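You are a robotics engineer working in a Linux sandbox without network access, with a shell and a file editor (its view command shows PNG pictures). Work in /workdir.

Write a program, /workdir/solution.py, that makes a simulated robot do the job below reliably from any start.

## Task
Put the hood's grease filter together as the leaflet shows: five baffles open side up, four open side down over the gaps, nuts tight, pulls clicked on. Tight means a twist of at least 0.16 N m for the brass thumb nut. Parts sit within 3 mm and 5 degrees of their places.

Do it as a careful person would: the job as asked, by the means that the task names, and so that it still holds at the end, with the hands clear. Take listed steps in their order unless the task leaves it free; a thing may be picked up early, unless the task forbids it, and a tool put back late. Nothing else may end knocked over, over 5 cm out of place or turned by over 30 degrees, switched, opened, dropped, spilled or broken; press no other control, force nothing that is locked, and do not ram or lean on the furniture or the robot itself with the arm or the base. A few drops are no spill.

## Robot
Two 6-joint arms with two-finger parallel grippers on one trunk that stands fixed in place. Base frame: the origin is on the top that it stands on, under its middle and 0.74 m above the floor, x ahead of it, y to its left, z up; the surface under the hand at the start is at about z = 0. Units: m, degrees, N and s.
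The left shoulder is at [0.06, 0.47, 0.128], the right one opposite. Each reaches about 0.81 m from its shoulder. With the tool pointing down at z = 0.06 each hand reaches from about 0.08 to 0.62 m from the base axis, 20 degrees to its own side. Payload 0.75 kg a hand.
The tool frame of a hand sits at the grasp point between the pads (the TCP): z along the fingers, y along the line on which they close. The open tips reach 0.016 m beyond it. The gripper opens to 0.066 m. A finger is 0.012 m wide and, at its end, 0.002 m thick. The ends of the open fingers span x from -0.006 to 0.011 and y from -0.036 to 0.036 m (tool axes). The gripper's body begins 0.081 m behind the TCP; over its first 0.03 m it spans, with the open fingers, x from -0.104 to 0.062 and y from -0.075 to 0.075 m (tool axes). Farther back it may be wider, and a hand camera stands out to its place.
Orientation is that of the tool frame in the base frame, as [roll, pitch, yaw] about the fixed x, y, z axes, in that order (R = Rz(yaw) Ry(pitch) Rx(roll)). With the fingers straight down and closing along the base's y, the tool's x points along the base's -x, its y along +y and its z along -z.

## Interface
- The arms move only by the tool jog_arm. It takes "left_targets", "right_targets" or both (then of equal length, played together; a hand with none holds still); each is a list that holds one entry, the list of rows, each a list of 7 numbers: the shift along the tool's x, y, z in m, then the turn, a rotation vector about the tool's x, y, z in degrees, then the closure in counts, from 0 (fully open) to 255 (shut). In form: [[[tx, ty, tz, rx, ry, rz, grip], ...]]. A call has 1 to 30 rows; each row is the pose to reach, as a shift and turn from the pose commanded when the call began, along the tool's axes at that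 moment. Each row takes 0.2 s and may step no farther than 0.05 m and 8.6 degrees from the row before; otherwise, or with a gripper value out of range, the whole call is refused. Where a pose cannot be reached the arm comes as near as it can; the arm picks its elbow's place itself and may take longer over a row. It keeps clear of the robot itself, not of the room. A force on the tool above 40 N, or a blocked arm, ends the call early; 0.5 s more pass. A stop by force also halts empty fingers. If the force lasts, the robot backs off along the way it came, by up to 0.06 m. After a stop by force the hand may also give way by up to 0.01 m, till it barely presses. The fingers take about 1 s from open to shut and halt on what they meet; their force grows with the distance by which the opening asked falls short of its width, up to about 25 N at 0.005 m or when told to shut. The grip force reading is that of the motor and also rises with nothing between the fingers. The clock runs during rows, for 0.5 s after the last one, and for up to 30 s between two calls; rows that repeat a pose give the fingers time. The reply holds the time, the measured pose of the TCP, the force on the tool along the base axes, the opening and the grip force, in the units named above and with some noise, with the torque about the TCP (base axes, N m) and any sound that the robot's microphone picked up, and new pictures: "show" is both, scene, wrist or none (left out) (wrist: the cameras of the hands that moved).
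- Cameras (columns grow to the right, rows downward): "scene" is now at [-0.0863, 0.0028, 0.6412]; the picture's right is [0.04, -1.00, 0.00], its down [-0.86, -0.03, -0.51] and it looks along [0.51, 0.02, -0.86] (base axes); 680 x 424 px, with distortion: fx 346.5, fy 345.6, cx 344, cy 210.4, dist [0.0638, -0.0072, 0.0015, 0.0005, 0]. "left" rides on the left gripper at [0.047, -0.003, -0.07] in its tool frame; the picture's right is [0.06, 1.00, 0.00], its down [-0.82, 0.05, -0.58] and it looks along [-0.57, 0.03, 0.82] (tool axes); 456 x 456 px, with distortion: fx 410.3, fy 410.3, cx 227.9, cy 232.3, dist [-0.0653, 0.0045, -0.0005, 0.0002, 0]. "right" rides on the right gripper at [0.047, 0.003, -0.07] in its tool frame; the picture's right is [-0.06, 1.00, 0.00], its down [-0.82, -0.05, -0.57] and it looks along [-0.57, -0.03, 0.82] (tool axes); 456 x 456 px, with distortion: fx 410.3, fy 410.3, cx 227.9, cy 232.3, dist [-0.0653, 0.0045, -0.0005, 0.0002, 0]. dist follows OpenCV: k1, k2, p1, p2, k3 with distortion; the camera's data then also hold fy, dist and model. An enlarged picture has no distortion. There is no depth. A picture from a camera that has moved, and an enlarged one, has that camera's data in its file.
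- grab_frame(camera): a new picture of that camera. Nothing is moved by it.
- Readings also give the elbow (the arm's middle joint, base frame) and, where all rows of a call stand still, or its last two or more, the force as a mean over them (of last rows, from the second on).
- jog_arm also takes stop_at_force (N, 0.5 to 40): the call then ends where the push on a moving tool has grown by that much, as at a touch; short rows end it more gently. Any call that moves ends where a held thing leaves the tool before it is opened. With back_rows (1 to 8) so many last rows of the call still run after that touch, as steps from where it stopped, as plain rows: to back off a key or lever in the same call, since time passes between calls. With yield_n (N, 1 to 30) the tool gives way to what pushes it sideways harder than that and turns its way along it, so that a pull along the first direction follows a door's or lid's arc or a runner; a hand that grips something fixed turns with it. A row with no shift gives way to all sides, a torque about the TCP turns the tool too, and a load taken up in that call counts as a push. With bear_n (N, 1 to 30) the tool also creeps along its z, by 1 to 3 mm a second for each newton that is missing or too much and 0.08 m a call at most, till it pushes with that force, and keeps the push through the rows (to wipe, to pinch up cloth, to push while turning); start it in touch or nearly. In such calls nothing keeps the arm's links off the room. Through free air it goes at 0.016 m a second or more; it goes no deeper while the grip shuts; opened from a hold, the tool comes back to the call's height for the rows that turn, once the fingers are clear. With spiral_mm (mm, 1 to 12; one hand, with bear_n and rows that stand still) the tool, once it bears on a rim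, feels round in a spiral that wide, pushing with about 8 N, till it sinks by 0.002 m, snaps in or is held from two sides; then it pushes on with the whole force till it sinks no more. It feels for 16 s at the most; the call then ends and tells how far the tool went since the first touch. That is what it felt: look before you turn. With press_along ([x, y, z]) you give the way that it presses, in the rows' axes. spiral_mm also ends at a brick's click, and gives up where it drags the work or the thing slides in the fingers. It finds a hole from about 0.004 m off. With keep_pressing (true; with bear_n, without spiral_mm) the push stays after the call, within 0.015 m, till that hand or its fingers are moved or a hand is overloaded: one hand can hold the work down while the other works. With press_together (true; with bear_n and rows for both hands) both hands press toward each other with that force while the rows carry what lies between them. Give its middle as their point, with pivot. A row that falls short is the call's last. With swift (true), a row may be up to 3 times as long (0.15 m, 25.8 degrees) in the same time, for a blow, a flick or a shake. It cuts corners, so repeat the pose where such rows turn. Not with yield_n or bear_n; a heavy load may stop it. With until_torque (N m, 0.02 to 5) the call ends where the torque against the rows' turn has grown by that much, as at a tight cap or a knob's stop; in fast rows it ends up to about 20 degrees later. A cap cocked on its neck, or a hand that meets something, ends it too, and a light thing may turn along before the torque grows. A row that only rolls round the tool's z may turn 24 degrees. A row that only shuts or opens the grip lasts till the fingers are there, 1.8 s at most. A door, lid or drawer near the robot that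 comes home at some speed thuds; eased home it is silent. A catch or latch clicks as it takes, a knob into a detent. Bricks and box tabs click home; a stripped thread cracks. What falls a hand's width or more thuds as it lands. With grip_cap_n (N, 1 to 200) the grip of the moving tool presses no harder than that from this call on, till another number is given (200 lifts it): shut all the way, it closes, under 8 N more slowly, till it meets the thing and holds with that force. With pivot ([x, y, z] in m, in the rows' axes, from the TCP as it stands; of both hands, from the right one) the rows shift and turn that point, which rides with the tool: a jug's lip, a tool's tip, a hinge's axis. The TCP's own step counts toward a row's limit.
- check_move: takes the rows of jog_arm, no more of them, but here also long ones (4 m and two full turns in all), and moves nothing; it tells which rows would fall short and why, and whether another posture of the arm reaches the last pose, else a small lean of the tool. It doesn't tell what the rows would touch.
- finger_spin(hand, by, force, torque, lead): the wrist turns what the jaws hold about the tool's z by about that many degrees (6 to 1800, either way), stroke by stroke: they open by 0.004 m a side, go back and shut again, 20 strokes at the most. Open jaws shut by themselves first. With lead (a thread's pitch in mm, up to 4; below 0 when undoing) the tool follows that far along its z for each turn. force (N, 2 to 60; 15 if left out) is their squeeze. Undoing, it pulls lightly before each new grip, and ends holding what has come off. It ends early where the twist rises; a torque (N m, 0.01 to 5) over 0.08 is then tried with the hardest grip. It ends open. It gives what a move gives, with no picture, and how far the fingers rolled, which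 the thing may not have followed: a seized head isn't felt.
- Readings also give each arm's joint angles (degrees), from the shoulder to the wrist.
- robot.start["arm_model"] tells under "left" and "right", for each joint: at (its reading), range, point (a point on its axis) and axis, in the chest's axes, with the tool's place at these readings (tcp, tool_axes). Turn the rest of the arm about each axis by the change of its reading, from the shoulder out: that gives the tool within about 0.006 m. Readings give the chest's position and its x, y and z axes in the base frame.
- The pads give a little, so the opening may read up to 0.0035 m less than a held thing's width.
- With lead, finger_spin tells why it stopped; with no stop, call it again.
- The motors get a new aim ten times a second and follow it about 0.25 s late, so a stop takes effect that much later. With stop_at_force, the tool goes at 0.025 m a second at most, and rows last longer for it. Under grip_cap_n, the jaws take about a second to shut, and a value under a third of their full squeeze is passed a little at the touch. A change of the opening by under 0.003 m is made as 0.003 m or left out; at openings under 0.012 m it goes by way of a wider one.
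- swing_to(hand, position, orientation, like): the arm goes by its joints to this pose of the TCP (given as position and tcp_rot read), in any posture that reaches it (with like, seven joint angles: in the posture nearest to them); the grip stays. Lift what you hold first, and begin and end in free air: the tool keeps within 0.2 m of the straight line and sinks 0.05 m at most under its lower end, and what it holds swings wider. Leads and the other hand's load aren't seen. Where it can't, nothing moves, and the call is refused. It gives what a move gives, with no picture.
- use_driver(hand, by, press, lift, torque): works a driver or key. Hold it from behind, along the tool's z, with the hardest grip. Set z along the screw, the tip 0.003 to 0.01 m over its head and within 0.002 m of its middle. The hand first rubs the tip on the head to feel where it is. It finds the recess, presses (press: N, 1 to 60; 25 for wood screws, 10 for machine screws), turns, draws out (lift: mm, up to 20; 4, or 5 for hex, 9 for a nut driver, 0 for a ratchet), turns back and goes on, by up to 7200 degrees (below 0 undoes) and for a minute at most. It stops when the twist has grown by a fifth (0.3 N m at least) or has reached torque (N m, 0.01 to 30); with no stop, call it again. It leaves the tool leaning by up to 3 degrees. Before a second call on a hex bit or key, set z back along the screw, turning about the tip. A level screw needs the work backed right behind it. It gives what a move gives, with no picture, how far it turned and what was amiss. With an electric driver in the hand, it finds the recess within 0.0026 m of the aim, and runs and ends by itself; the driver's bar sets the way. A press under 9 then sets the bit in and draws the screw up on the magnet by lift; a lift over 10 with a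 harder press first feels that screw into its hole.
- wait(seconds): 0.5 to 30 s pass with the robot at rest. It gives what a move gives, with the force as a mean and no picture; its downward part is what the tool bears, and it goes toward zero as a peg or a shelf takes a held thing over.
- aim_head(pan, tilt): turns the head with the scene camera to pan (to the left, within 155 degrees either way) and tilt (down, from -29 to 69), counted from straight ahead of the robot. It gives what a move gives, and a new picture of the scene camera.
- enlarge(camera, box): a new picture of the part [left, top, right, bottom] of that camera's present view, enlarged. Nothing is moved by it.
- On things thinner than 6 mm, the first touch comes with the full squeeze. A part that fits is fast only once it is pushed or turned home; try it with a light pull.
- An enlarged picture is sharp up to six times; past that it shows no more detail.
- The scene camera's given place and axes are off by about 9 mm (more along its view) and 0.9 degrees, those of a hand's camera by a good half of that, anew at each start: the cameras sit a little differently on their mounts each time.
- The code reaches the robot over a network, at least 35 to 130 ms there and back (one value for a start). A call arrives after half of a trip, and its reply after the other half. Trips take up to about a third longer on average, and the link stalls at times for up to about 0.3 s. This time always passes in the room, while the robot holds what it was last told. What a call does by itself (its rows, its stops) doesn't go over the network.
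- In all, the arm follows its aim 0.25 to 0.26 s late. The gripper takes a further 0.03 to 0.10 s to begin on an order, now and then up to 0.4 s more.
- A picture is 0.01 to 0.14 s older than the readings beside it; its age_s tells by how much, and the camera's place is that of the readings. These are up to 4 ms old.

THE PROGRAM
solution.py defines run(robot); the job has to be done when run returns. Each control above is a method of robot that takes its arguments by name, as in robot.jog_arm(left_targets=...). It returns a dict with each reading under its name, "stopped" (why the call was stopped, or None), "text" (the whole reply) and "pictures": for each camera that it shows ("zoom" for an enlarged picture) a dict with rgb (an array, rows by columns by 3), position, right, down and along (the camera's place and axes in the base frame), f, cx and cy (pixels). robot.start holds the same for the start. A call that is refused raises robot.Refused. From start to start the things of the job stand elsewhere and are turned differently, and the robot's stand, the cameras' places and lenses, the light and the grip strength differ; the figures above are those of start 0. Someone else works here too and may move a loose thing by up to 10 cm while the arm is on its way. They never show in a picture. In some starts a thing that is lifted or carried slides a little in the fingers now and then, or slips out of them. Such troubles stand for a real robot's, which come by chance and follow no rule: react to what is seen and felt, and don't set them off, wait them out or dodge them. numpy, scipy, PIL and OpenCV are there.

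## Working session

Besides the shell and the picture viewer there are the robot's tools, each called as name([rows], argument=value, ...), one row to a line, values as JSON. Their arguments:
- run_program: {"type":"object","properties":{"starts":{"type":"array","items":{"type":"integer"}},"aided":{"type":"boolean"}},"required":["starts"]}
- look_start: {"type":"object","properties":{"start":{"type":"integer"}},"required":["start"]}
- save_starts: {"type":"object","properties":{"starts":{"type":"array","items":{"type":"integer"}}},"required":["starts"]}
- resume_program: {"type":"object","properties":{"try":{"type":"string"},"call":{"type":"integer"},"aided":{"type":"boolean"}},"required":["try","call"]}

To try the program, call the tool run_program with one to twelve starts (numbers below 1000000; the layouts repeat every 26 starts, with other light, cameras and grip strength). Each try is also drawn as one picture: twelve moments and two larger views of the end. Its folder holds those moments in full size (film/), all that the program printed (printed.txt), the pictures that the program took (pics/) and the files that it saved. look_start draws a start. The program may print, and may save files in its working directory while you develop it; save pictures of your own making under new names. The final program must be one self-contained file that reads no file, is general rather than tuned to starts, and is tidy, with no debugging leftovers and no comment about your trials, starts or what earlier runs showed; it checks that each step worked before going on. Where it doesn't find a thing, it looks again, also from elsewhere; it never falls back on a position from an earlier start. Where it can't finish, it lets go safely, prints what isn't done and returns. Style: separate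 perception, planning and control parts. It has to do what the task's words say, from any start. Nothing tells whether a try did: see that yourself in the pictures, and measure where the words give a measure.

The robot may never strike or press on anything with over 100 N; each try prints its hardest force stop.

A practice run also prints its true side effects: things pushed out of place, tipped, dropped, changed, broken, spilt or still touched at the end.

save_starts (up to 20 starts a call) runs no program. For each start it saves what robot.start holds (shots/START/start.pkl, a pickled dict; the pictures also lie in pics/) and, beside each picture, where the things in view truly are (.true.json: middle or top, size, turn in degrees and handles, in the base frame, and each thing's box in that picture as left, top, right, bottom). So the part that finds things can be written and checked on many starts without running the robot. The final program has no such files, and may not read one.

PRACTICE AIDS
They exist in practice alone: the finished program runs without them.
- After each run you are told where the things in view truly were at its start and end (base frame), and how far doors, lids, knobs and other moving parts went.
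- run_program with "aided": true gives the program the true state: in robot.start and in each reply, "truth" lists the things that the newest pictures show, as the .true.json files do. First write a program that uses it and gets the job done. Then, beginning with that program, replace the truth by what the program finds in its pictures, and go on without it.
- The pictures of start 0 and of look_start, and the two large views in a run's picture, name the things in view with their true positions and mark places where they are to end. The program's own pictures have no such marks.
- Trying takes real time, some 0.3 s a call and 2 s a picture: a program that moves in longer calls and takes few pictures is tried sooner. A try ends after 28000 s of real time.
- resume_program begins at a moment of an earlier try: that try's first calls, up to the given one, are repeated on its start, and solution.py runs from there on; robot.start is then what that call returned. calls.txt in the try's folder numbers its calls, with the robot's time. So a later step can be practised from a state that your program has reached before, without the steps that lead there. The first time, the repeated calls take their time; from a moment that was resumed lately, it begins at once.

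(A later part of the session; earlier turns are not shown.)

```bash
cd /workdir; cat src/e_eyes.py src/f_finder.py
```

```text
# ======================================================================================
# Perception: the bench and the things on it
# ======================================================================================

class Thing(Body):
    """The frame, a part, a mat or the leaflet. Its parent is the hand that holds it or the frame that it sits in."""

    def __init__(self, belief, kind):
        super().__init__(belief, None, np.eye(4), spread(0, 0))
        self.kind, self.shape = kind, kind.shape
        self.found, self.pinned, self.setbacks = False, False, 0

    def set_loose(self, place, deviations):
        """Starts afresh from a pose in the room; the doubt is along its heading, across it and upward."""
        self.put(None, place, spread(0, 0))
        self.belief.loosen(self.block, deviations, place[:3, :3].T @ rot(Z * heading(place)))

    def misfit(self, target):
        """How far its ends are from those at a target pose: the most sideways, and the highest."""
        misses = carry(self.pose(), self.kind.ends) - carry(target, self.kind.ends)
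        return float(np.hypot(misses[:, 0], misses[:, 1]).max()), float(misses[:, 2].max())


class Relief:
    """The height of whatever stands on the table, as a grid."""

    CELL = 1.5 * MM
    CORNER, SIZE = np.array([-0.24, -0.9]), np.array([760, 1200])

    def __init__(self, solids):
        self.tight = np.zeros(self.SIZE, np.float32)
        for shape, place in solids:
            for planes, corners in shape.solids:
                normals = planes[:, :3] @ place[:3, :3].T
                self._add(normals, planes[:, 3] - normals @ place[:3, 3], carry(place, corners))
        self.roomy = cv2.dilate(self.tight, np.ones((5, 5)))

    def _cells(self, points):
        return ((points[..., :2] - self.CORNER) / self.CELL + 0.5).astype(int).clip(0, self.SIZE - 1)

    def _add(self, normals, offsets, corners):
        low, high = self._cells(corners.min(axis=0) - self.CELL), self._cells(corners.max(axis=0) + self.CELL) + 1
        xs, ys = (self.CORNER[k] + self.CELL * np.arange(low[k], high[k]) for k in (0, 1))
        offsets = offsets - 0.6 * self.CELL * np.hypot(normals[:, 0], normals[:, 1])
        room = -(xs[:, None, None] * normals[:, 0] + ys[:, None] * normals[:, 1] + offsets)
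        up = normals[:, 2] > 1e-4
        top = (room[..., up] / normals[up, 2]).min(axis=2)
        inside = (room[..., ~up] >= top[..., None] * normals[~up, 2]).all(axis=2)
        window = self.tight[low[0]:high[0], low[1]:high[1]]
        np.maximum(window, np.where(inside, np.minimum(top, corners[:, 2].max()), 0), out=window)

    def under(self, points, roomy=False):
        """The heights at these points; `roomy` counts in what stands a few millimetres beside them."""
        cells = self._cells(points)
        return (self.roomy if roomy else self.tight)[cells[..., 0], cells[..., 1]]

    def headroom(self, points, roomy=False):
        """How far the lowest of each set of points stays above it."""
        return (points[..., 2] - self.under(points, roomy)).min(axis=-1)


class Bench:
    """Everything that is known about the robot's arms and what stands around them."""

    def __init__(self, start):
        self.belief = Belief()
        self.hands = {side: Hand(self.belief, side, start) for side in SIDES}
        self.things = [Thing(self.belief, kind) for kind in KINDS for _ in range(kind.count)]
        self.frame, self.leaflet = self.things[:2]
        self.fixtures = [(HEAD_POLE, np.eye(4))]
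        self.fixtures += [(ARM_BASE, shift(*hand.linkage.shoulder[:2])) for hand in self.hands.values()]

    def found(self):
        return [thing for thing in self.things if thing.found]

    def missing(self, kind):
        return [thing for thing in self.things if thing.kind is kind and not thing.found]

    def loose(self, kind):
        return [thing for thing in self.found() if thing.kind is kind and thing.parent is None]

    def held(self, side):
        return next((thing for thing in self.found() if thing.parent is self.hands[side]), None)

    def relief(self, without=()):
        """The relief of all that is not held. The leaflet counts with a margin and with the wall behind it."""
        standing = [thing for thing in self.found() if thing not in without and not isinstance(thing.parent, Hand)]
        return Relief(self.fixtures + [(BACKDROP if thing is self.leaflet else thing.shape, thing.pose())
                                       for thing in standing])


class Eyes:
    """Takes pictures and corrects the belief by them."""

    PINNED = 0.7

    def __init__(self, link, bench):
        self.link, self.bench, self.belief, self.hands = link, bench, bench.belief, bench.hands
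        self.wide = View(link.reply["pictures"]["scene"])
        self.head = Body(self.belief, None, self.wide.reported, spread((4.5, 4.5, 8), 0.6))
        for side, hand in self.hands.items():
            hand.read_view(View(link.reply["pictures"][side]))

    def from_hand(self, side):
        hand = self.hands[side]
        view = View(self.link.call("grab_frame", camera=side)["pictures"][side])
        hand.read_view(view)
        view.camera = hand.camera
        return view

    def aim_head(self, point):
        x, y, z = point - self.head.pose()[:3, 3]
        pan, tilt = math.atan2(point[1], point[0] + 0.12) / DEG, math.atan2(-z, math.hypot(x, y)) / DEG
        self.wide = View(self.link.call("aim_head", pan=pan, tilt=min(tilt, 68.0))["pictures"]["scene"])
        self.head.nominal = self.wide.reported

    def from_head(self, points, border=0.02):
        """An enlarged picture of the head's camera that holds these points."""
        if not self.wide.contains(self.wide.project(carry(inv(self.head.pose()), points)), 15).all():
            self.aim_head(points.mean(axis=0))
        local = carry(inv(self.head.pose()), points)
        pixels = self.wide.project(local)
        half = np.ptp(pixels, axis=0) / 2 + border * self.wide.focal / local[:, 2].mean()
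        half = np.clip((half / self.wide.size).max(), 1 / 12, 0.45) * self.wide.size
        middle = np.clip((pixels.min(axis=0) + pixels.max(axis=0)) / 2, half, self.wide.size - half)
        corners = np.r_[middle - half, middle + half].round().astype(int).tolist()
        view = View(self.link.call("enlarge", camera="scene", box=corners)["pictures"]["zoom"])
        self.head.nominal, view.camera = view.reported, self.head
        return view

    def blockers(self, view, thing, state=None):
        """The (shape, pose, margin) of whatever may hide a thing in a picture."""
        others = [other for other in self.bench.found() if thing not in (other, other.parent) and other.kind is not MATS]
        found = [(other.shape, other.pose(state), -0.12 * MM) for other in others]
        for hand in self.hands.values():
            solids = hand.solids(hand.joints, state)
            found.append((*solids[0], 1.5 * MM))
            if view.camera is not hand.camera:
                found += [(*solid, 5 * MM) for solid in solids[1:]]
        return found

    def fit(self, view, thing, doubt=np.zeros(6), start=None):
        """Fits a thing to a picture, together with the parts that sit in it.

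        For this fit alone, the thing is supposed to be in more doubt, and to have slipped along its length as far
        as a `start` pose in the camera's axes.
        """
        before = thing.nominal, self.belief.covariance.copy()
        if start is not None:
            thing.slip((inv(thing.pose()) @ view.camera.pose() @ start)[0, 3])
        thing.loosen(doubt)
        shape = thing.shape.joined([(part.shape, part.local()) for part in self.bench.found() if part.parent is thing])
        fit = self.belief.fit(view, view.camera, thing, shape, functools.partial(self.blockers, view, thing), start)
        fit.supposed, fit.doubt = (thing.nominal, self.belief.covariance), doubt
        thing.nominal, self.belief.covariance = before
        return fit

    def pin(self, view, thing, fit):
        """The fit of a long part whose ends don't show where they should, made anew wherever along it they do."""
        if not thing.kind.is_long or thing.parent is self.bench.frame or fit.pinned > 0.8 or fit.support < 0.35:
            return fit
        other = self.fit(view, thing, fit.doubt + spread((1.5, 0, 0), 0), fit.best_slide())
        other.merit -= 5 * thing.pinned
        return other if other.pinned > self.PINNED and other.merit > fit.merit else fit

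    def learn(self, thing, fit):
        thing.nominal, self.belief.covariance = fit.supposed
        self.belief.accept(fit)
        thing.pinned = thing.pinned or fit.pinned > self.PINNED

    def see(self, view, thing, least=0.55, jump=None):
        """Whether the picture shows the thing about where it is believed to be; if so, the belief learns from it.

        With `jump`, the thing may also have moved by about that much since it was last seen, and a long part
        any way along its length.
        """
        fit = self.fit(view, thing)
        if jump is not None:
            fit = self.pin(view, thing, fit)
            if fit.support < 0.85 and fit.extent > (45 if thing.kind is FRAMES else 0):
                other = self.fit(view, thing, jump * [not thing.kind.is_long, 1, 1, 1, 1, 1])
                if other.merit > fit.merit + 0.8 * math.sqrt(other.extent):
                    fit = self.pin(view, thing, other)
        if fit.support >= least:
            self.learn(thing, fit)
        return fit.support >= least

    def see_in_all(self, views, thing, least, jump):
        """Like `see` with several pictures, which have to show together that the thing has moved."""
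        start, accounts = (self.belief.mean, self.belief.covariance), []
        for doubt, order in ((0 * jump, views), (jump, views), (jump, views[::-1])):
            self.belief.mean, self.belief.covariance = (array.copy() for array in start)
            thing.loosen(doubt)
            fits = []
            for view in order:
                fits.append(self.fit(view, thing))
                if fits[-1].support >= least:
                    self.learn(thing, fits[-1])
            merit = sum(fit.merit for fit in fits) - 0.8 * doubt.any() * math.sqrt(sum(fit.extent for fit in fits))
            accounts.append((merit, max(fit.support for fit in fits), self.belief.mean, self.belief.covariance))
        _, support, self.belief.mean, self.belief.covariance = max(accounts, key=lambda account: account[0])
        return support >= least

    def see_fingers(self, view, side):
        """Finds where the hand's camera sits by the outline of the empty fingers."""
        hand = self.hands[side]
        fit = self.belief.fit(view, hand.camera, hand, finger_faces(round(hand.opening / MM)), lambda state: [])
        if fit.support >= 0.7:
            self.belief.accept(fit)
        return fit.support >= 0.7
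# ======================================================================================
# Perception: searching for things
# ======================================================================================

class Overhead:
    """A picture redrawn as a map of a level plane, with x along its columns and y along its rows."""

    CELL = 1.5 * MM
    XS, YS = np.arange(-0.08, 0.76, CELL), np.arange(-0.78, 0.78, CELL)

    def __init__(self, view, height):
        camera = view.camera.pose()
        self.eye = camera[:3, 3]
        points = np.dstack([*np.meshgrid(self.XS, self.YS), np.full((len(self.YS), len(self.XS)), height)])
        local = carry(inv(camera), points.reshape(-1, 3))
        pixels = view.project(local)
        seen = (view.contains(pixels) & (local[:, 2] > 0.05)).reshape(points.shape[:2])
        x, y, columns, rows = cv2.boundingRect(seen.astype(np.uint8))
        window = np.s_[y:y + max(rows, 1), x:x + max(columns, 1)]
        self.points, self.seen = points[window], seen[window].astype(np.uint8)
        grid = pixels.reshape(*seen.shape, 2)[window].astype(np.float32)
        blur = max(0.3, 0.4 * self.CELL * view.focal[0] / (self.eye[2] - height))
        self.log = cv2.remap(cv2.GaussianBlur(view.log, (0, 0), blur), grid, None, cv2.INTER_LINEAR,
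                             borderMode=cv2.BORDER_REPLICATE)

    def _inner(self, cells):
        square = np.ones((2 * cells + 1,) * 2, np.uint8)
        return cv2.erode(self.seen, square, borderType=cv2.BORDER_CONSTANT, borderValue=0)

    @staticmethod
    def _peaks(score, least):
        return zip(*np.nonzero((score > least) & (score == cv2.dilate(score, np.ones((13, 13))))))

    def spots(self, colour, least):
        """(score, point, yaw) of the nut-sized spots in which a mix of the colours stands out from all around."""
        value = self.log @ np.float32(colour)
        around = cv2.GaussianBlur(value, (0, 0), 1.5)
        ring = np.sort([np.roll(around, (round(15 * math.cos(a)), round(15 * math.sin(a))), (0, 1))
                        for a in np.arange(8) * math.pi / 4], axis=0)
        score = (cv2.GaussianBlur(value, (0, 0), 3.5) - ring[-2]) * self._inner(15)
        return [(score[cell], self.points[cell], 0.0) for cell in self._peaks(score, least)]

    def rectangles(self, outlines, least):
        """(score, point, yaw) of the places where edges form rectangles of these sizes about one middle."""
        field = cv2.GaussianBlur(edge_field(self.log), (0, 0), 0.8) * self._inner(3)[..., None]
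        half, run, sides = math.ceil(norm(outlines[0]) / 2 / self.CELL), np.linspace(-0.5, 0.5, 400), []
        for length, width in outlines:
            end_share = max(0.3, width / (length + width))
            sides += [(np.c_[run * length, np.full(400, s * width / 2)], end_share - 1) for s in (1, -1)]
            sides += [(np.c_[np.full(400, s * length / 2), run * width], end_share) for s in (1, -1)]
        best, yaws = np.zeros((2, *self.seen.shape), np.float32)
        for yaw in np.arange(-90, 90, 2) * DEG:
            kernel = np.zeros((2 * half + 1,) * 2, np.float32)
            for points, weight in sides:
                columns, rows = (points @ rot(Z * yaw)[:2, :2].T / self.CELL + half).round().astype(int).T
                np.add.at(kernel, (rows, columns), weight / 800 / len(outlines))
            along = field @ np.float32([math.cos(2 * yaw), math.sin(2 * yaw)])
            score = cv2.filter2D(along, -1, kernel, borderType=cv2.BORDER_CONSTANT)
            yaws[score > best] = yaw
            best = np.maximum(best, score)
        return [(best[cell], self.points[cell], float(yaws[cell])) for cell in self._peaks(best, least)]

    def candidates(self, kind):
        if kind is NUTS:
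            return self.spots((0, 1, -1), 0.18)
        if kind is PULLS:
            return self.spots((0, -2, 1), 0.35)
        period = math.pi / 2 if kind is FRAMES else math.pi
        return [(score, point, wrap(yaw, period)) for score, point, yaw in self.rectangles(kind.outlines, 0.35)]


class Finder:
    """Finds missing things: it lists likely places in pictures and tries each way of lying on a closer one."""

    TILES = [box((x - 0.2, x + 0.2), (y - 0.28, y + 0.28), (0,)) for y in (0.5, 0.17, -0.17, -0.5) for x in (0.2, 0.5)]

    def __init__(self, eyes):
        self.eyes, self.bench = eyes, eyes.bench
        self.refuted, self.lost = [], []

    def search(self, kinds, areas, least):
        """Searches these areas of the table with the head's camera."""
        if any(map(self.bench.missing, kinds)):
            maps = [Overhead(self.eyes.from_head(area, 0.0), 20 * MM) for area in areas]
            for kind in kinds:
                self._verify(kind, maps, least)

    def search_view(self, kinds, view, least):
        """Searches a picture of a hand's camera."""
        for kind in kinds:
            self._verify(kind, [Overhead(view, 20 * MM)], least, view)

    def find_leaflet(self):
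        """The leaflet stands behind the frame. If it doesn't show, that place is kept clear of all the same."""
        leaflet, (x, y, _) = self.bench.leaflet, self.bench.frame.pose()[:3, 3]
        leaflet.put(None, shift(x + 0.16, y), spread((12, 15, 0.5), (0.05, 1.5, 2)))
        self.eyes.see(self.eyes.from_head(carry(leaflet.pose(), LEAFLET.corners), 0.03), leaflet, 0.5)
        leaflet.found = True

    def lose(self, thing):
        """Notes that a thing isn't where it was believed to be."""
        self.refuted.append((thing.kind, thing.pose()[:3, 3]))
        self.lost.append(thing)
        thing.found = thing.pinned = False
        thing.set_loose(thing.pose(), spread(0, 0))

    def around(self, thing, reach):
        """The loose parts that come within reach of a thing's middle."""
        return [other for other in self.bench.found() if other.kind.mass and not other.parent
                and other.shape.distance(carry(inv(other.pose()), [thing.pose()[:3, 3]]))[0] < reach]

    def still_there(self, view, thing):
        """False, with the thing noted as lost, if it should show clearly in a picture and doesn't."""
        if self.eyes.see(view, thing, 0.42, spread((2, 2, 1), (1, 1, 1.5))):
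            return True
        if self.eyes.fit(view, thing).extent < 25 or self._hidden(view.camera.pose()[:3, 3], thing.pose()[:3, 3]):
            return True
        self.lose(thing)
        return False

    def in_seat(self, thing, seat):
        """Whether a part that has left the fingers near a seat lies in it after all."""
        before, place = thing.pose(), self.bench.frame.pose() @ seat.above(0)
        if norm((before - place)[:2, 3]) > 0.1:
            return False
        thing.set_loose(place, spread(0, 0))
        seen = self.confirm(self.eyes.from_head(carry(place, thing.shape.corners), 0.03), thing, 0.7)
        if seen and seat.admits(*thing.misfit(place)) and thing.pose()[2, 2] * place[2, 2] > 0.98:
            thing.put(self.bench.frame, seat.above(0), spread(0.5, 0.3))
            thing.found = True
            return True
        thing.set_loose(before, spread(2, 2))
        return False

    def confirm(self, view, thing, least):
        """Whether a closer picture shows a loose part as believed, and not the other way up."""
        place, relief = thing.pose(), self.bench.relief([thing])
        places = [place] + [place @ INVERTED] * (len(thing.kind.rests) > 1)
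        fit = self._best(view, thing, places, relief, 4)
        if fit.support >= least:
            self.eyes.learn(thing, fit)
        return fit.support >= least

    def _verify(self, kind, maps, least, close_view=None):
        if not self.bench.missing(kind):
            return
        candidates = [(*candidate, overhead.eye) for overhead in maps for candidate in overhead.candidates(kind)]
        candidates.sort(key=lambda candidate: self._doubt(kind, candidate[1]) - candidate[0])
        tried, relief, budget = [], self.bench.relief(), 6 + 2 * len(self.bench.missing(kind))
        for _, point, yaw, eye in candidates:
            if len(tried) == budget or not self.bench.missing(kind):
                break
            thing = self.bench.missing(kind)[0]
            places = [self._lying(kind, rest, yaw, eye, point, relief) for rest in kind.rests]
            if (any(norm(offset(inv(place) @ places[0]) * [1, 1, 1, 0.1, 0.1, 0.1]) < 10 * MM for place in tried)
                    or self._hidden(eye, point) or self._known(kind, places[0], eye, point)):
                continue
            tried.append(places[0])
            view = close_view or self.eyes.from_head(carry(places[0], kind.shape.corners), 0.025)
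            fit = self._best(view, thing, places, relief, 8 if kind in (FRAMES, MATS) else 5)
            place = view.camera.pose() @ fit.fitted
            if fit.support - min(0.25, 2 * self._overlap(kind, place)) >= least - 0.2 * (kind is MATS):
                self.eyes.learn(thing, fit)
                thing.found, relief = True, self.bench.relief()

    def _doubt(self, kind, point):
        return 0.15 * sum(other is kind and norm((point - place)[:2]) < 25 * MM for other, place in self.refuted)

    def _hidden(self, eye, point):
        solids = self.bench.fixtures[1:] + [(LEAFLET, self.bench.leaflet.pose())] * self.bench.leaflet.found
        solids += [solid for hand in self.bench.hands.values() for solid in hand.solids(hand.joints)]
        outside = [(shape, inv(place)) for shape, place in solids if shape.distance(carry(inv(place), [eye]))[0] > 0.01]
        return any(shape.hides(carry(back, [eye])[0], carry(back, [point]))[0] for shape, back in outside)

    def _known(self, kind, place, eye, point):
        """Whether a candidate is something that was found before."""
        if kind.is_round:
            ray = unit(point - eye)
            return any(norm(np.cross(other.pose()[:3, 3] - eye, ray)) < 13 * MM
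                       for other in self.bench.found() if other.kind.is_round)
        return self._overlap(kind, place, 20 * MM) > 0.4

    def _overlap(self, kind, place, reach=0.0):
        """The largest share of a thing at this pose that lies within another, or at most `reach` above it."""
        points, shares = carry(place, kind.shape.skin(8 * MM) * [0.97, 0.9, 0.7]), [0.0]
        for other in self.bench.found():
            local = carry(inv(other.pose()), points)
            if other.kind is FRAMES:
                shares.append((FRAME.distance(local) < reach / 4).mean())
            elif other.kind is not MATS or kind is MATS:
                low, high = other.shape.corners.min(axis=0), other.shape.corners.max(axis=0)
                shares.append(((local > low - reach * Z) & (local < high + reach * Z)).all(axis=1).mean())
        return max(shares)

    @staticmethod
    def _level(kind, place, relief):
        """The height on which a thing at this pose would balance, and whether anything under it is higher."""
        if not kind.mass:
            return 0.0, False
        reach = 5 * MM if kind.is_round else kind.ends[1, 0]
        line = place[:3, 3] + np.outer(np.linspace(-reach, reach, 41), rot(Z * heading(place))[:, 0])
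        heights = relief.under(line).reshape(-1)
        halves = heights[:21].max(), heights[20:].max()
        return float(min(halves)), bool(np.ptp(halves) > 2 * MM or min(halves) > 12 * MM)

    def _lying(self, kind, rest, yaw, eye, point, relief):
        """The pose of a thing that shows at a point of an overhead map and lies in this way on what is under it."""
        corners = carry(rest, kind.shape.corners)[:, 2]
        showing = 9 * MM if kind.is_round else min(np.ptp(corners), 28 * MM)
        for level in np.arange(40, -1, -1) * MM:
            x, y, _ = eye + (point - eye) * (eye[2] - level - showing) / (eye[2] - point[2])
            place = kind.resting(rest, x, y, level, yaw)
            if level <= max(self._level(kind, place, relief)[0] + 0.5 * MM, 15 * MM * (kind is BARS)):
                break
        return place

    def _suppose(self, thing, place, relief, scatter_mm):
        """Sets a thing at a pose, with as much doubt about its height and tilt as what it lies on leaves."""
        uneven = self._level(thing.kind, place, relief)[1]
        tilted = abs(place[2, 2]) < math.cos(8 * DEG)
        if thing.kind.is_round:
            height, turns = (3, (10, 10, 18)) if tilted else (3, (7, 7, 0.1)) if uneven else (0.5, (1, 1, 0.1))
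        else:
            height, turns = (4, (3, 2.5, 2)) if uneven or tilted else (0.4 if thing.kind.mass else 0.05, (0.05, 0.05, 2))
        lengthwise = scatter_mm * (1.8 if thing.kind in (BAFFLES, BARS) else 1)
        thing.set_loose(place, spread((lengthwise, scatter_mm, 5 if thing.kind is BARS else height), turns))

    def _best(self, view, thing, places, relief, scatter_mm):
        """Sets a thing at the best of several poses, of which the first is the likeliest, and gives the fit there."""
        fits, thing.pinned = [], False
        for place in places:
            self._suppose(thing, place, relief, scatter_mm)
            fits.append(self.eyes.pin(view, thing, self.eyes.fit(view, thing)))
        best = int(np.argmax([fit.merit - 1.8 * min(k, 3) for k, fit in enumerate(fits)]))
        self._suppose(thing, places[best], relief, scatter_mm)
        return fits[best]
```

```bash
cd /workdir; cat src/g_planner.py src/h_arm.py
```

```text
# ======================================================================================
# Planning
# ======================================================================================

OTHER = dict(zip(SIDES, SIDES[::-1]))
HOPELESS = 1000.0
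WIDE_PLAY, NARROW_PLAY = 14 * MM, 8 * MM


class Setback(Exception):
    """A step didn't work out. The job goes on from what is seen afterwards."""


class Holds:
    """For one arm and a part at one pose, the cheapest way to hold it with each of some grips.

    `cost` is per grip. `tool` is the tool's pose for it, and `place` the one of the part's equivalent poses that
    goes with it. A part that is picked up may be taken at a slant, since it turns as the fingers shut.
    """

    SLANTS = np.radians([0, -7, 7, -14, 14])

    def __init__(self, hand, kind, place, grips, relief, picking=False, most_tilt=40 * DEG):
        slants = self.SLANTS if picking else self.SLANTS[:1]
        places = place @ kind.symmetries
        tools = places[:, None] @ grips[:, None, None] @ np.array([about(PINCH, turn(X, a)) for a in slants])
        tilt = np.arccos(np.clip(-tools[..., 2, 2], -1, 1))
        cost = np.where(tilt <= most_tilt, (tilt / (24 * DEG)) ** 2 + (slants / (10 * DEG)) ** 2, HOPELESS)
        cost[cost < HOPELESS] += self._strain(hand, tools[cost < HOPELESS])
        opening = kind.width + (WIDE_PLAY if picking else NARROW_PLAY)
        cost[cost < HOPELESS] += hindrance(relief, tools[cost < HOPELESS], opening)
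        rows = np.arange(len(grips))
        spin, slant = np.unravel_index(cost.reshape(len(grips), -1).argmin(axis=1), cost.shape[1:])
        self.tool, self.place = tools[rows, spin, slant], places[spin]
        self.cost = cost[rows, spin, slant] + (kind.mass * 9.81 * grips[:, 0, 3] / 0.04) ** 2

    @staticmethod
    def _strain(hand, tools):
        """The cost of joints near their ends at these poses, above them and on the way in."""
        leeway = np.minimum(hand.leeway(tools), hand.leeway(shift(z=0.03) @ tools))
        leeway[:, 2] += 3 * DEG * (leeway[:, 2] > 0)
        leeway = np.minimum(leeway.min(axis=1), np.delete(hand.leeway(tools @ shift(z=-0.06)), 2, axis=1).min(axis=1))
        joints = hand.joints_for(tools)
        stretch = 0.5 * ((40 * DEG - joints[:, 2]) / (24 * DEG)).clip(0) ** 2
        cost = 0.6 * (1 - leeway / (6 * DEG)).clip(0) + 0.03 * np.abs(joints[:, 5]) + stretch
        for k in np.flatnonzero((joints[:, 2] > 122 * DEG) & (leeway > 0)):
            cost[k] += crowding(hand.linkage, joints[k])
        return np.where(leeway > 0, cost, HOPELESS)


def crowding(linkage, joints):
    """The cost of a folded arm with the hand near its own base, which the robot doesn't let it come close to."""
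    points = carry(linkage.tool(joints), HAND_CORNERS) - linkage.shoulder
    room = (np.hypot(points[:, 0], points[:, 1]) + (points[:, 2] - 0.05).clip(0)).min()
    return 0.3 * max(0.0, 120 - room / MM) + 0.5 * max(0.0, joints[2] / DEG - 143)


def hindrance(relief, tools, opening):
    """The cost of coming close to other things with the hand at each of these poses."""
    probes = hand_probes(round(opening / MM))
    points = carry(tools, probes) - np.outer(probes[:, 2] < -45 * MM, Z * 8 * MM)
    tight, roomy = relief.headroom(points), relief.headroom(points, roomy=True)
    return np.where(tight > -2.5 * MM, 0.5 * (0.5 - tight / MM).clip(0) + 1.0 * (roomy < -2.5 * MM), HOPELESS)


def can_share(kind, grips, others):
    """Whether two hands can hold a part together, for each grip, each other grip and each of the part's symmetries.

    They come from opposite sides, with the fingers apart or crossed.
    """
    first, second = grips[:, None, None], (kind.symmetries @ others[:, None])[None]
    facing, along = ((first[..., :3, k] * second[..., :3, k]).sum(axis=-1) for k in (2, 1))
    apart = np.linalg.norm(carry(first, [PINCH]) - carry(second, [PINCH]), axis=-1)[..., 0]
    return (facing < -0.45) & ((apart > 28 * MM) | (np.abs(along) < 0.15))


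class Ways:
    """The costs of getting a part of one kind to a seat: directly, from hand to hand, or set down in between."""

    HANDOVER, RELAY = 4.0, 3.0

    def __init__(self, bench, kind, grips):
        self.bench, self.kind, self.grips, self.relief = bench, kind, grips, bench.relief()
        self.sharing = np.where(can_share(kind, grips, grips).any(axis=2), self.HANDOVER, HOPELESS)
        if kind.is_round:
            self.sharing += 2 + 3 * (1 + np.outer(grips[:, 2, 2], grips[:, 2, 2]))
        self.spots = [(self.holds(place, self.relief), self.holds(place, self.relief, picking=True))
                      for place in self._free_places()]

    def holds(self, place, relief, **options):
        return {side: Holds(hand, self.kind, place, self.grips, relief, **options)
                for side, hand in self.bench.hands.items()}

    def _free_places(self):
        """Poses on level, empty spots: some between the arms, and some before each of them."""
        kind, chosen = self.kind, []
        half = np.abs(kind.shape.corners[:, :2]).max(axis=0) + 12 * MM
        footprint = np.array([(x, y, 0) for x in np.linspace(-half[0], half[0], math.ceil(half[0] / (4 * MM)))
                              for y in np.linspace(-half[1], half[1], 7)])
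        yaws = [0] if kind.is_round else [0, math.pi / 2]
        places = np.array([flat(x, y, 0, yaw) for x in np.arange(0.11, 0.46, 0.012)
                           for y in np.arange(-0.42, 0.42, 0.012) for yaw in yaws])
        heights = self.relief.under(carry(places, footprint))
        places[:, 2, 3] = heights.max(axis=1)
        free = (np.ptp(heights, axis=1) < MM) & (places[:, 2, 3] < 11 * MM)
        free &= (np.abs(carry(inv(self.bench.frame.pose()), places[:, :3, 3])[:, :2]) > 0.14).any(axis=1)
        places = places[free]
        for anchor in [(0.22, 0.0)] * (6 if kind.is_round else 2) + [(0.3, 0.27), (0.3, -0.27)]:
            if len(places):
                chosen.append(places[np.linalg.norm(places[:, :2, 3] - anchor, axis=1).argmin()])
                places = places[np.linalg.norm(places[:, :2, 3] - chosen[-1][:2, 3], axis=1) > 0.03]
        return [kind.resting(rest, *place[:3, 3], heading(place)) for place in chosen
                for rest in kind.rests[:1 if kind.is_round else 2]]

    def _unseen(self, hand):
        """The cost of grips with which the hand's camera sees neither end of the part."""
        ends = carry(np.linalg.inv(self.grips @ hand.camera.nominal), self.kind.ends)
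        return 2.0 * ~(np.abs(ends[..., 1]) < 0.5 * ends[..., 2]).any(axis=1)

    def to(self, seat):
        """For each side and grip, what it costs to go on directly, by the other hand, and by way of each spot."""
        at_seat = self.holds(self.bench.frame.pose() @ seat.above(0), self.relief, most_tilt=32 * DEG)
        direct = {side: 1.5 * at_seat[side].cost + self._unseen(hand) for side, hand in self.bench.hands.items()}
        best = direct
        for _ in range(3):
            onward = [self.RELAY + min((picks[side].cost + best[side]).min() for side in SIDES) for _, picks in self.spots]
            options = {side: np.array([direct[side], (self.sharing + best[OTHER[side]]).min(axis=1),
                                       *(puts[side].cost + rest for (puts, _), rest in zip(self.spots, onward))])
                       for side in SIDES}
            best = {side: options[side].min(axis=0) for side in SIDES}
        return options, at_seat


class Planner:
    """Chooses which part goes where, by which hand and way."""

    EASY_REACH = 0.56

    def __init__(self, bench):
        self.bench, self.hands = bench, bench.hands
        self.random = np.random.default_rng(0)
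        turns = Rotation.random(8000, random_state=0).as_matrix()
        self.meeting_poses = np.array([pose(self.random.uniform((0.18, -0.1, 0.16), (0.36, 0.1, 0.28)), r) for r in turns])

    def _whim(self, thing, count):
        """Random costs that grow with a thing's setbacks, so that what failed isn't simply repeated."""
        return self.random.random(count) * thing.setbacks

    def _on_frame(self, thing):
        points = carry(inv(self.bench.frame.pose()) @ thing.pose(), thing.shape.corners)
        return bool((np.abs(points[:, :2]) < 0.125).all(axis=1).any())

    def next_pick(self, seats, later_seats):
        """The seat to fill next, the part for it, the side, and the tool's pose and the part's pose for the pick.

        The parts are shared out over the seats of later steps too. One that lies loose on the frame goes first.
        """
        kind = seats[0].kind
        things, wanted = self.bench.loose(kind), seats + [seat for seat in later_seats if seat.kind is kind]
        ways = Ways(self.bench, kind, kind.grips)
        onward = np.array([[ways.to(seat)[0][side].min(axis=0) for side in SIDES] for seat in wanted])
        picks = [ways.holds(thing.pose(), self.bench.relief([thing]), picking=True) for thing in things]
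        taking = np.array([[holds[side].cost + self._whim(thing, len(kind.grips)) + thing.setbacks for side in SIDES]
                           for thing, holds in zip(things, picks)])
        total = (taking[:, None] + onward[None]).reshape(len(things), len(wanted), -1)
        cheapest = total.min(axis=2).clip(max=HOPELESS)
        rank = cheapest + 100
        rank[linear_sum_assignment(cheapest + 100 * (np.arange(len(wanted)) >= len(seats)))] -= 100
        rank[list(map(self._on_frame, things))] -= 200
        i, j = np.unravel_index(rank[:, :len(seats)].argmin(), (len(things), len(seats)))
        if cheapest[i, j] >= HOPELESS:
            raise Setback(f"no {kind.name} can be taken and brought to its seat")
        side, grip = divmod(int(total[i, j].argmin()), len(kind.grips))
        holds = picks[i][SIDES[side]]
        return wanted[j], things[i], SIDES[side], holds.tool[grip], holds.place[grip]

    def next_move(self, side, thing, seat):
        """What to do with a held part: ("seat", its pose there), ("pass", meeting) or ("set down", its pose)."""
        kind, grip = thing.kind, inv(thing.local())
        ways = Ways(self.bench, kind, np.array([*kind.grips, grip]))
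        options, at_seat = ways.to(seat)
        costs = options[side][:, -1]
        costs[2:] = np.minimum(costs[2:], [HOPELESS / 2 + puts[side].cost[-1] for puts, _ in ways.spots])
        for choice in np.argsort(costs):
            if costs[choice] >= HOPELESS:
                break
            if choice == 0:
                return "seat", at_seat[side].place[-1]
            if choice > 1:
                return "set down", ways.spots[choice - 2][0][side].place[-1]
            taking = (ways.sharing[-1] + options[OTHER[side]].min(axis=0))[:-1]
            meeting = self._meeting(side, thing, [kind.grips[k] for k in np.argsort(taking)[:12] if taking[k] < HOPELESS])
            if meeting:
                return "pass", meeting
        raise Setback(f"there is no way on with the {kind.name} in the {side} hand")

    def spot(self, side, thing):
        """The pose at which a held part is most easily set down."""
        ways = Ways(self.bench, thing.kind, inv(thing.local())[None])
        holds = min((puts[side] for puts, _ in ways.spots), key=lambda holds: holds.cost[0], default=None)
        if holds is None or holds.cost[0] >= HOPELESS:
            raise Setback(f"there is no place to set the {thing.kind.name} down")
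        return holds.place[0]

    def _meeting(self, side, thing, grips):
        """For passing a part on: the giver's tool pose, a symmetry of the part and the taker's grip; or None."""
        kind, held, relief = thing.kind, inv(thing.local()), self.bench.relief()
        giver, taker = self.hands[side], self.hands[OTHER[side]]
        probes = hand_probes(round((kind.width + WIDE_PLAY) / MM))
        for grip in grips:
            found = []
            for spin in kind.symmetries[can_share(kind, held[None], grip[None])[0, 0]]:
                between_hands = inv(held) @ spin @ grip
                points = carry(between_hands, probes)
                if min(fingers(round(kind.width / MM)).distance(points).min(), GRIPPER.distance(points).min() - 0.01) < 2.5 * MM:
                    continue
                giving, taking = self.meeting_poses, self.meeting_poses @ between_hands
                leeway = np.min([hand.leeway(tools @ shift(z=-back)).min(axis=1) for back in (0, 0.08)
                                 for hand, tools in ((giver, giving), (taker, taking))], axis=0)
                effort = sum(np.abs(hand.joints_for(tools)[:, [3, 5]]).sum(axis=1)
                             for hand, tools in ((giver, giving), (taker, taking)))
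                cost = 3 * (1 - leeway / (20 * DEG)).clip(0) + 0.25 * effort + 8 * giving[:, 2, 3]
                for k in np.argsort(np.where(leeway > 4 * DEG, cost, np.inf))[:min(40, (leeway > 4 * DEG).sum())]:
                    points = np.vstack([carry(giving[k], probes), carry(taking[k], probes),
                                        carry(giving[k] @ thing.local(), kind.shape.corners)])
                    if relief.headroom(points, roomy=True) > 0.04:
                        found.append((cost[k], giving[k], spin, grip))
                        break
            if found:
                return min(found, key=lambda option: option[0])[1:]
        return None

    def _longest_reach(self, frame_pose):
        """How far from a shoulder the farthest stud is, for the arms that can turn to it."""
        tools = frame_pose @ np.array([shift(x, y, 0.06) @ turn(Y, math.pi) for x in (-0.121, 0.121) for y in (-0.1, 0.1)])
        return np.min([np.linalg.norm((tools[:, :3, 3] - hand.linkage.shoulder)[:, :2], axis=1)
                       + (hand.leeway(tools)[:, 0] < 2.5 * DEG) for hand in self.hands.values()], axis=0).max()

    def frame_pull(self):
        """How to draw the frame closer, so that all studs are in easy reach: side, grip and shift; or None."""
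        start, relief = self.bench.frame.pose(), self.bench.relief([self.bench.frame])
        footprint = np.array([(x, y, 0) for x in np.linspace(-0.136, 0.136, 70) for y in np.linspace(-0.144, 0.144, 70)])
        at_start = {side: Holds(hand, FRAMES, start, FRAMES.grips, relief).cost for side, hand in self.hands.items()}
        best, plan = max(self._longest_reach(start), self.EASY_REACH), None
        for (k, grip), way in itertools.product(enumerate(FRAMES.grips), np.arange(40, 9, -5) * MM):
            direction = unit(start[:3, :3] @ carry(grip, [PINCH])[0] * [1, 1, 0])
            end = pose(direction * way) @ start
            if relief.under(carry(pose(direction * 12 * MM) @ end, footprint)).max() > 0:
                continue
            for side, hand in self.hands.items():
                effort = at_start[side][k] + Holds(hand, FRAMES, end, grip[None], relief).cost[0]
                cost = max(self._longest_reach(end), self.EASY_REACH) + 0.1 * way + MM * effort
                if cost < best:
                    best, plan = cost, (side, grip, direction * way)
        return plan

    def upright_hand(self, point, opening, without):
        """The side that comes down on a point most nearly upright, and the range of roll that is free there."""
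        relief, options = self.bench.relief(without), []
        for side, hand in self.hands.items():
            joints = hand.joints_for(hand.upright(point))
            rolls = np.arange(-168, 169, 6) * DEG
            tools = np.array([hand.links(np.r_[joints[:5], roll])[2] for roll in rolls])
            free = (hindrance(relief, tools, opening) < HOPELESS) & (hand.linkage.leeway(joints)[:5].min() > 0)
            runs = [[roll for _, roll in run] for ok, run in itertools.groupby(zip(free, rolls), lambda pair: pair[0]) if ok]
            if runs:
                run = max(runs, key=len)
                options.append((-tools[0, 2, 2] + 1e-4 * len(run) + 0.01 * min(joints[2], 1.0), side, (run[0], run[-1])))
        if not options:
            raise Setback("neither hand can come down on the place")
        return max(options)[1:]

    def viewpoint(self, side, point, distance, yaws, lean):
        """A tool pose at which the hand's camera looks at a point, or at the nearest place that it can."""
        hand = self.hands[side]
        tools = np.array([turn(Z, yaw) @ turn(Y, math.pi + lean) for yaw in yaws])
        cameras = tools @ hand.camera.nominal
        ideal = point - distance * cameras[:, :3, 2] - cameras[:, :3, 3]
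        home = np.array([0.27, 0.6 * hand.linkage.shoulder[1], ideal[0, 2]])
        tools = np.array([pose(at + share * (home - at), tool) for share in np.linspace(0, 1, 30) for at, tool in zip(ideal, tools)])
        clear = self.bench.relief().headroom(carry(tools, hand_probes(66)), roomy=True) > 0.04
        return tools[np.argmax(clear & (hand.leeway(tools).min(axis=1) > 3 * DEG))]

    def path(self, side, start, goal):
        """Joint angles that lead from start to goal clear of the things, the leaflet and the other arm."""
        hand, other = self.hands[side], self.hands[OTHER[side]]
        relief, probes = self.bench.relief(), hand_probes(round(hand.opening / MM))[::2]
        solids = other.solids(other.joints)
        if self.bench.held(side):
            probes = np.vstack([probes, carry(self.bench.held(side).local(), self.bench.held(side).shape.skin(15 * MM))])
        if self.bench.held(other.side):
            solids.append((self.bench.held(other.side).shape, self.bench.held(other.side).pose()))

        def room(joints):
            points = carry(hand.links(joints)[2], probes)
            return min(relief.headroom(points, roomy=True), *(shape.distance(carry(inv(at), points)).min() for shape, at in solids))

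        def stretch(a, b):
            return list(np.linspace(a, b, 2 + int(np.abs((b - a) * [1, 1, 1, 0.5, 0.5, 0.35]).max() / (1.5 * DEG)))[1:])

        needed = min(25 * MM, room(start) - 2 * MM, room(goal) - 2 * MM)
        for attempt in range(400):
            via = (start + goal) / 2 + self.random.normal(size=6) * min(attempt, 100) * 0.008 * np.array([0.6, 0.5, 0.7, 1, 1, 2])
            via = via.clip(hand.linkage.lowest, hand.linkage.highest) if attempt else via
            path = stretch(start, via) + stretch(via, goal)
            if all(room(path[k]) >= needed for k in self.random.permutation(len(path))):
                return path
        raise Setback(f"there is no free way for the {side} arm")
# ======================================================================================
# Control: one arm
# ======================================================================================

class Link:
    """Passes calls to the robot and their readings to the hands, and counts the snaps that are heard."""

    def __init__(self, robot, hands):
        self.robot, self.hands, self.reply = robot, hands, robot.start
        self.snaps = 0

    def call(self, name, **arguments):
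        try:
            reply = getattr(self.robot, name)(**arguments)
        except self.robot.Refused as refusal:
            raise Setback(f"{name} was refused: {refusal}") from refusal
        self.snaps += any(line.startswith("heard") and ("snap" in line or "click" in line)
                          for line in reply["text"].splitlines())
        if "left_position" in reply:
            self.reply = reply
            for hand in self.hands.values():
                hand.read(reply)
        return reply


class Arm:
    """Moves one arm. Its joints are soft and rub, so each command allows for the sag and friction expected.

    `goal` holds the joint angles at which it is meant to be, and `aim` the pose last commanded for them.
    """

    ROW_SHIFT, ROW_TURN, ROW_ROLL = 0.042, 7.4 * DEG, 23 * DEG

    def __init__(self, link, hand):
        self.link, self.hand, self.side = link, hand, hand.side
        self.closure, self.load = 0, 0.0
        self.bias = np.zeros(6)
        self.lose_track()

    def softness(self, joints):
        """How far each joint rests beyond its command, and by how much friction can hold it to either side."""
        torques = self.hand.linkage.weight_torques(joints, self.load)
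        sag = np.radians([0, 0.133, 0.16, 0.6, 0.6, 0] * torques) + self.bias
        return sag, np.radians([0.13, 0.15 + 0.07 * abs(torques[1]), 0.4, 0.17, 0.25, 0.15])

    def lose_track(self):
        """Guesses the commanded pose from the readings, after a call that went its own way."""
        self.goal = self.hand.joints
        self.aim = self.hand.linkage.tool(self.goal - self.softness(self.goal)[0])
        self.tracked = False

    def regain_track(self):
        """Sets the commanded pose outright. The tool has to be in free air."""
        angles = Rotation.from_matrix(self.aim[:3, :3]).as_euler("xyz", degrees=True)
        reply = self.link.call("swing_to", hand=self.side, position=self.aim[:3, 3].tolist(),
                               orientation=angles.tolist(), like=self.link.reply[self.side + "_joint angles"])
        if reply["stopped"]:
            self.lose_track()
            raise Setback(f"the {self.side} arm stopped: {reply['stopped']}")
        self.tracked = True

    def _jog(self, steps, **options):
        rows = [[*map(float, step[:3]), *(float(angle) / DEG for angle in step[3:]), self.closure] for step in steps]
        reply = self.link.call("jog_arm", **{self.side + "_targets": [rows]}, **options)
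        return reply["stopped"] or ("out of reach" if "out of reach" in reply["text"] else None)

    def _play(self, commands):
        """Sends joint commands as rows."""
        for first in range(0, len(commands), 22):
            poses = [self.hand.linkage.tool(joints) for joints in commands[first:first + 22]]
            stopped = self._jog([offset(inv(self.aim) @ p) for p in poses])
            if stopped:
                self.lose_track()
                raise Setback(f"the {self.side} arm stopped: {stopped}")
            self.aim = poses[-1]

    def follow(self, path, pace=1.0):
        """Runs along a list of joint angles, with a gentle start and stop."""
        path = np.vstack([self.goal, *path])
        steps = [gap(a, b) for a, b in itertools.pairwise(map(self.hand.linkage.tool, path))]
        rows = np.cumsum([0] + [1e-6 + max(norm(s[:3]) / self.ROW_SHIFT, norm(s[3:]) / self.ROW_TURN) for s in steps])
        count = math.ceil(rows[-1] / pace) + 2
        speeds = np.minimum(np.minimum(np.arange(count) + 1, count - np.arange(count)), 3)
        marks = np.cumsum(np.r_[0, speeds]) / speeds.sum() * rows[-1]
        points = np.column_stack([np.interp(marks, rows, angles) for angles in path.T])
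        commands = []
        for before, joints in itertools.pairwise(points):
            sag, friction = self.softness(joints)
            commands.append(joints - sag + friction * np.tanh((joints - before) / (0.03 * DEG)))
        self.goal = path[-1]
        self._play(commands)

    def intended(self):
        """The true pose at which the tool is meant to be."""
        return self.hand.links(self.goal)[2]

    def slide(self, *targets, pace=0.5):
        """Moves the tool along straight lines through true poses."""
        path = []
        for start, end in itertools.pairwise([self.intended(), *targets]):
            step = gap(start, end)
            count = math.ceil(max(norm(step[:3]) / (10 * MM), norm(step[3:]) / (3 * DEG), 0.1))
            path += [self.hand.joints_for(self.hand.leaned(moved(start, step * (k + 1) / count))) for k in range(count)]
        self.follow(path, pace)

    def learn_sag(self):
        """Takes in by how much the joints missed their goal. The tool has to be in free air."""
        self.bias += 0.6 * np.clip(self.hand.joints - self.goal, -0.8 * DEG, 0.8 * DEG)
        self.goal = self.hand.joints

    def settle(self, target):
        """Slides to a pose in free air, and corrects until the readings agree with it."""
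        for _ in range(4):
            self.slide(target, pace=0.25)
            miss = gap(target, self.hand.pose())
            self.learn_sag()
            if abs(miss[2]) < 2 * MM and norm(miss[:2]) < 2.5 * MM:
                break

    def roll(self, angle, pace=1.0, **options):
        """Rolls the tool about its own axis. Returns whether it was stopped on the way."""
        count, before = min(math.ceil(abs(angle) / self.ROW_ROLL / pace), 30), self.hand.joints
        stopped = self._jog([np.r_[0, 0, 0, 0, 0, share] for share in np.linspace(0, angle, count + 1)[1:]], **options)
        if stopped:
            self.aim, self.tracked = self.hand.linkage.tool(np.r_[before[:5], self.hand.joints[5]]), False
            self.goal = np.r_[self.goal[:5], self.hand.joints[5]]
        else:
            self.aim = self.aim @ turn(Z, angle)
            self.goal = self.goal + [0, 0, 0, 0, 0, angle]
        return bool(stopped)

    def twist(self):
        """The torque that resists a forward roll, in N m, with the wrist's own friction."""
        return -float(self.hand.reading[:3, 2] @ self.link.reply[self.side + "_ft_torque"])

    def push(self):
        """The force with which the tool bears down, in N, with the joints' friction."""
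        return self.link.reply[self.side + "_force"][2]

    def ask_opening(self, width):
        """Sets the opening that the next rows ask for."""
        self.closure = int(np.clip(round(255 * (1 - width / FULL_OPENING)), 0, 255))

    def open_to(self, width):
        self.ask_opening(width)
        if self._jog([np.zeros(6)]):
            self.lose_track()
```

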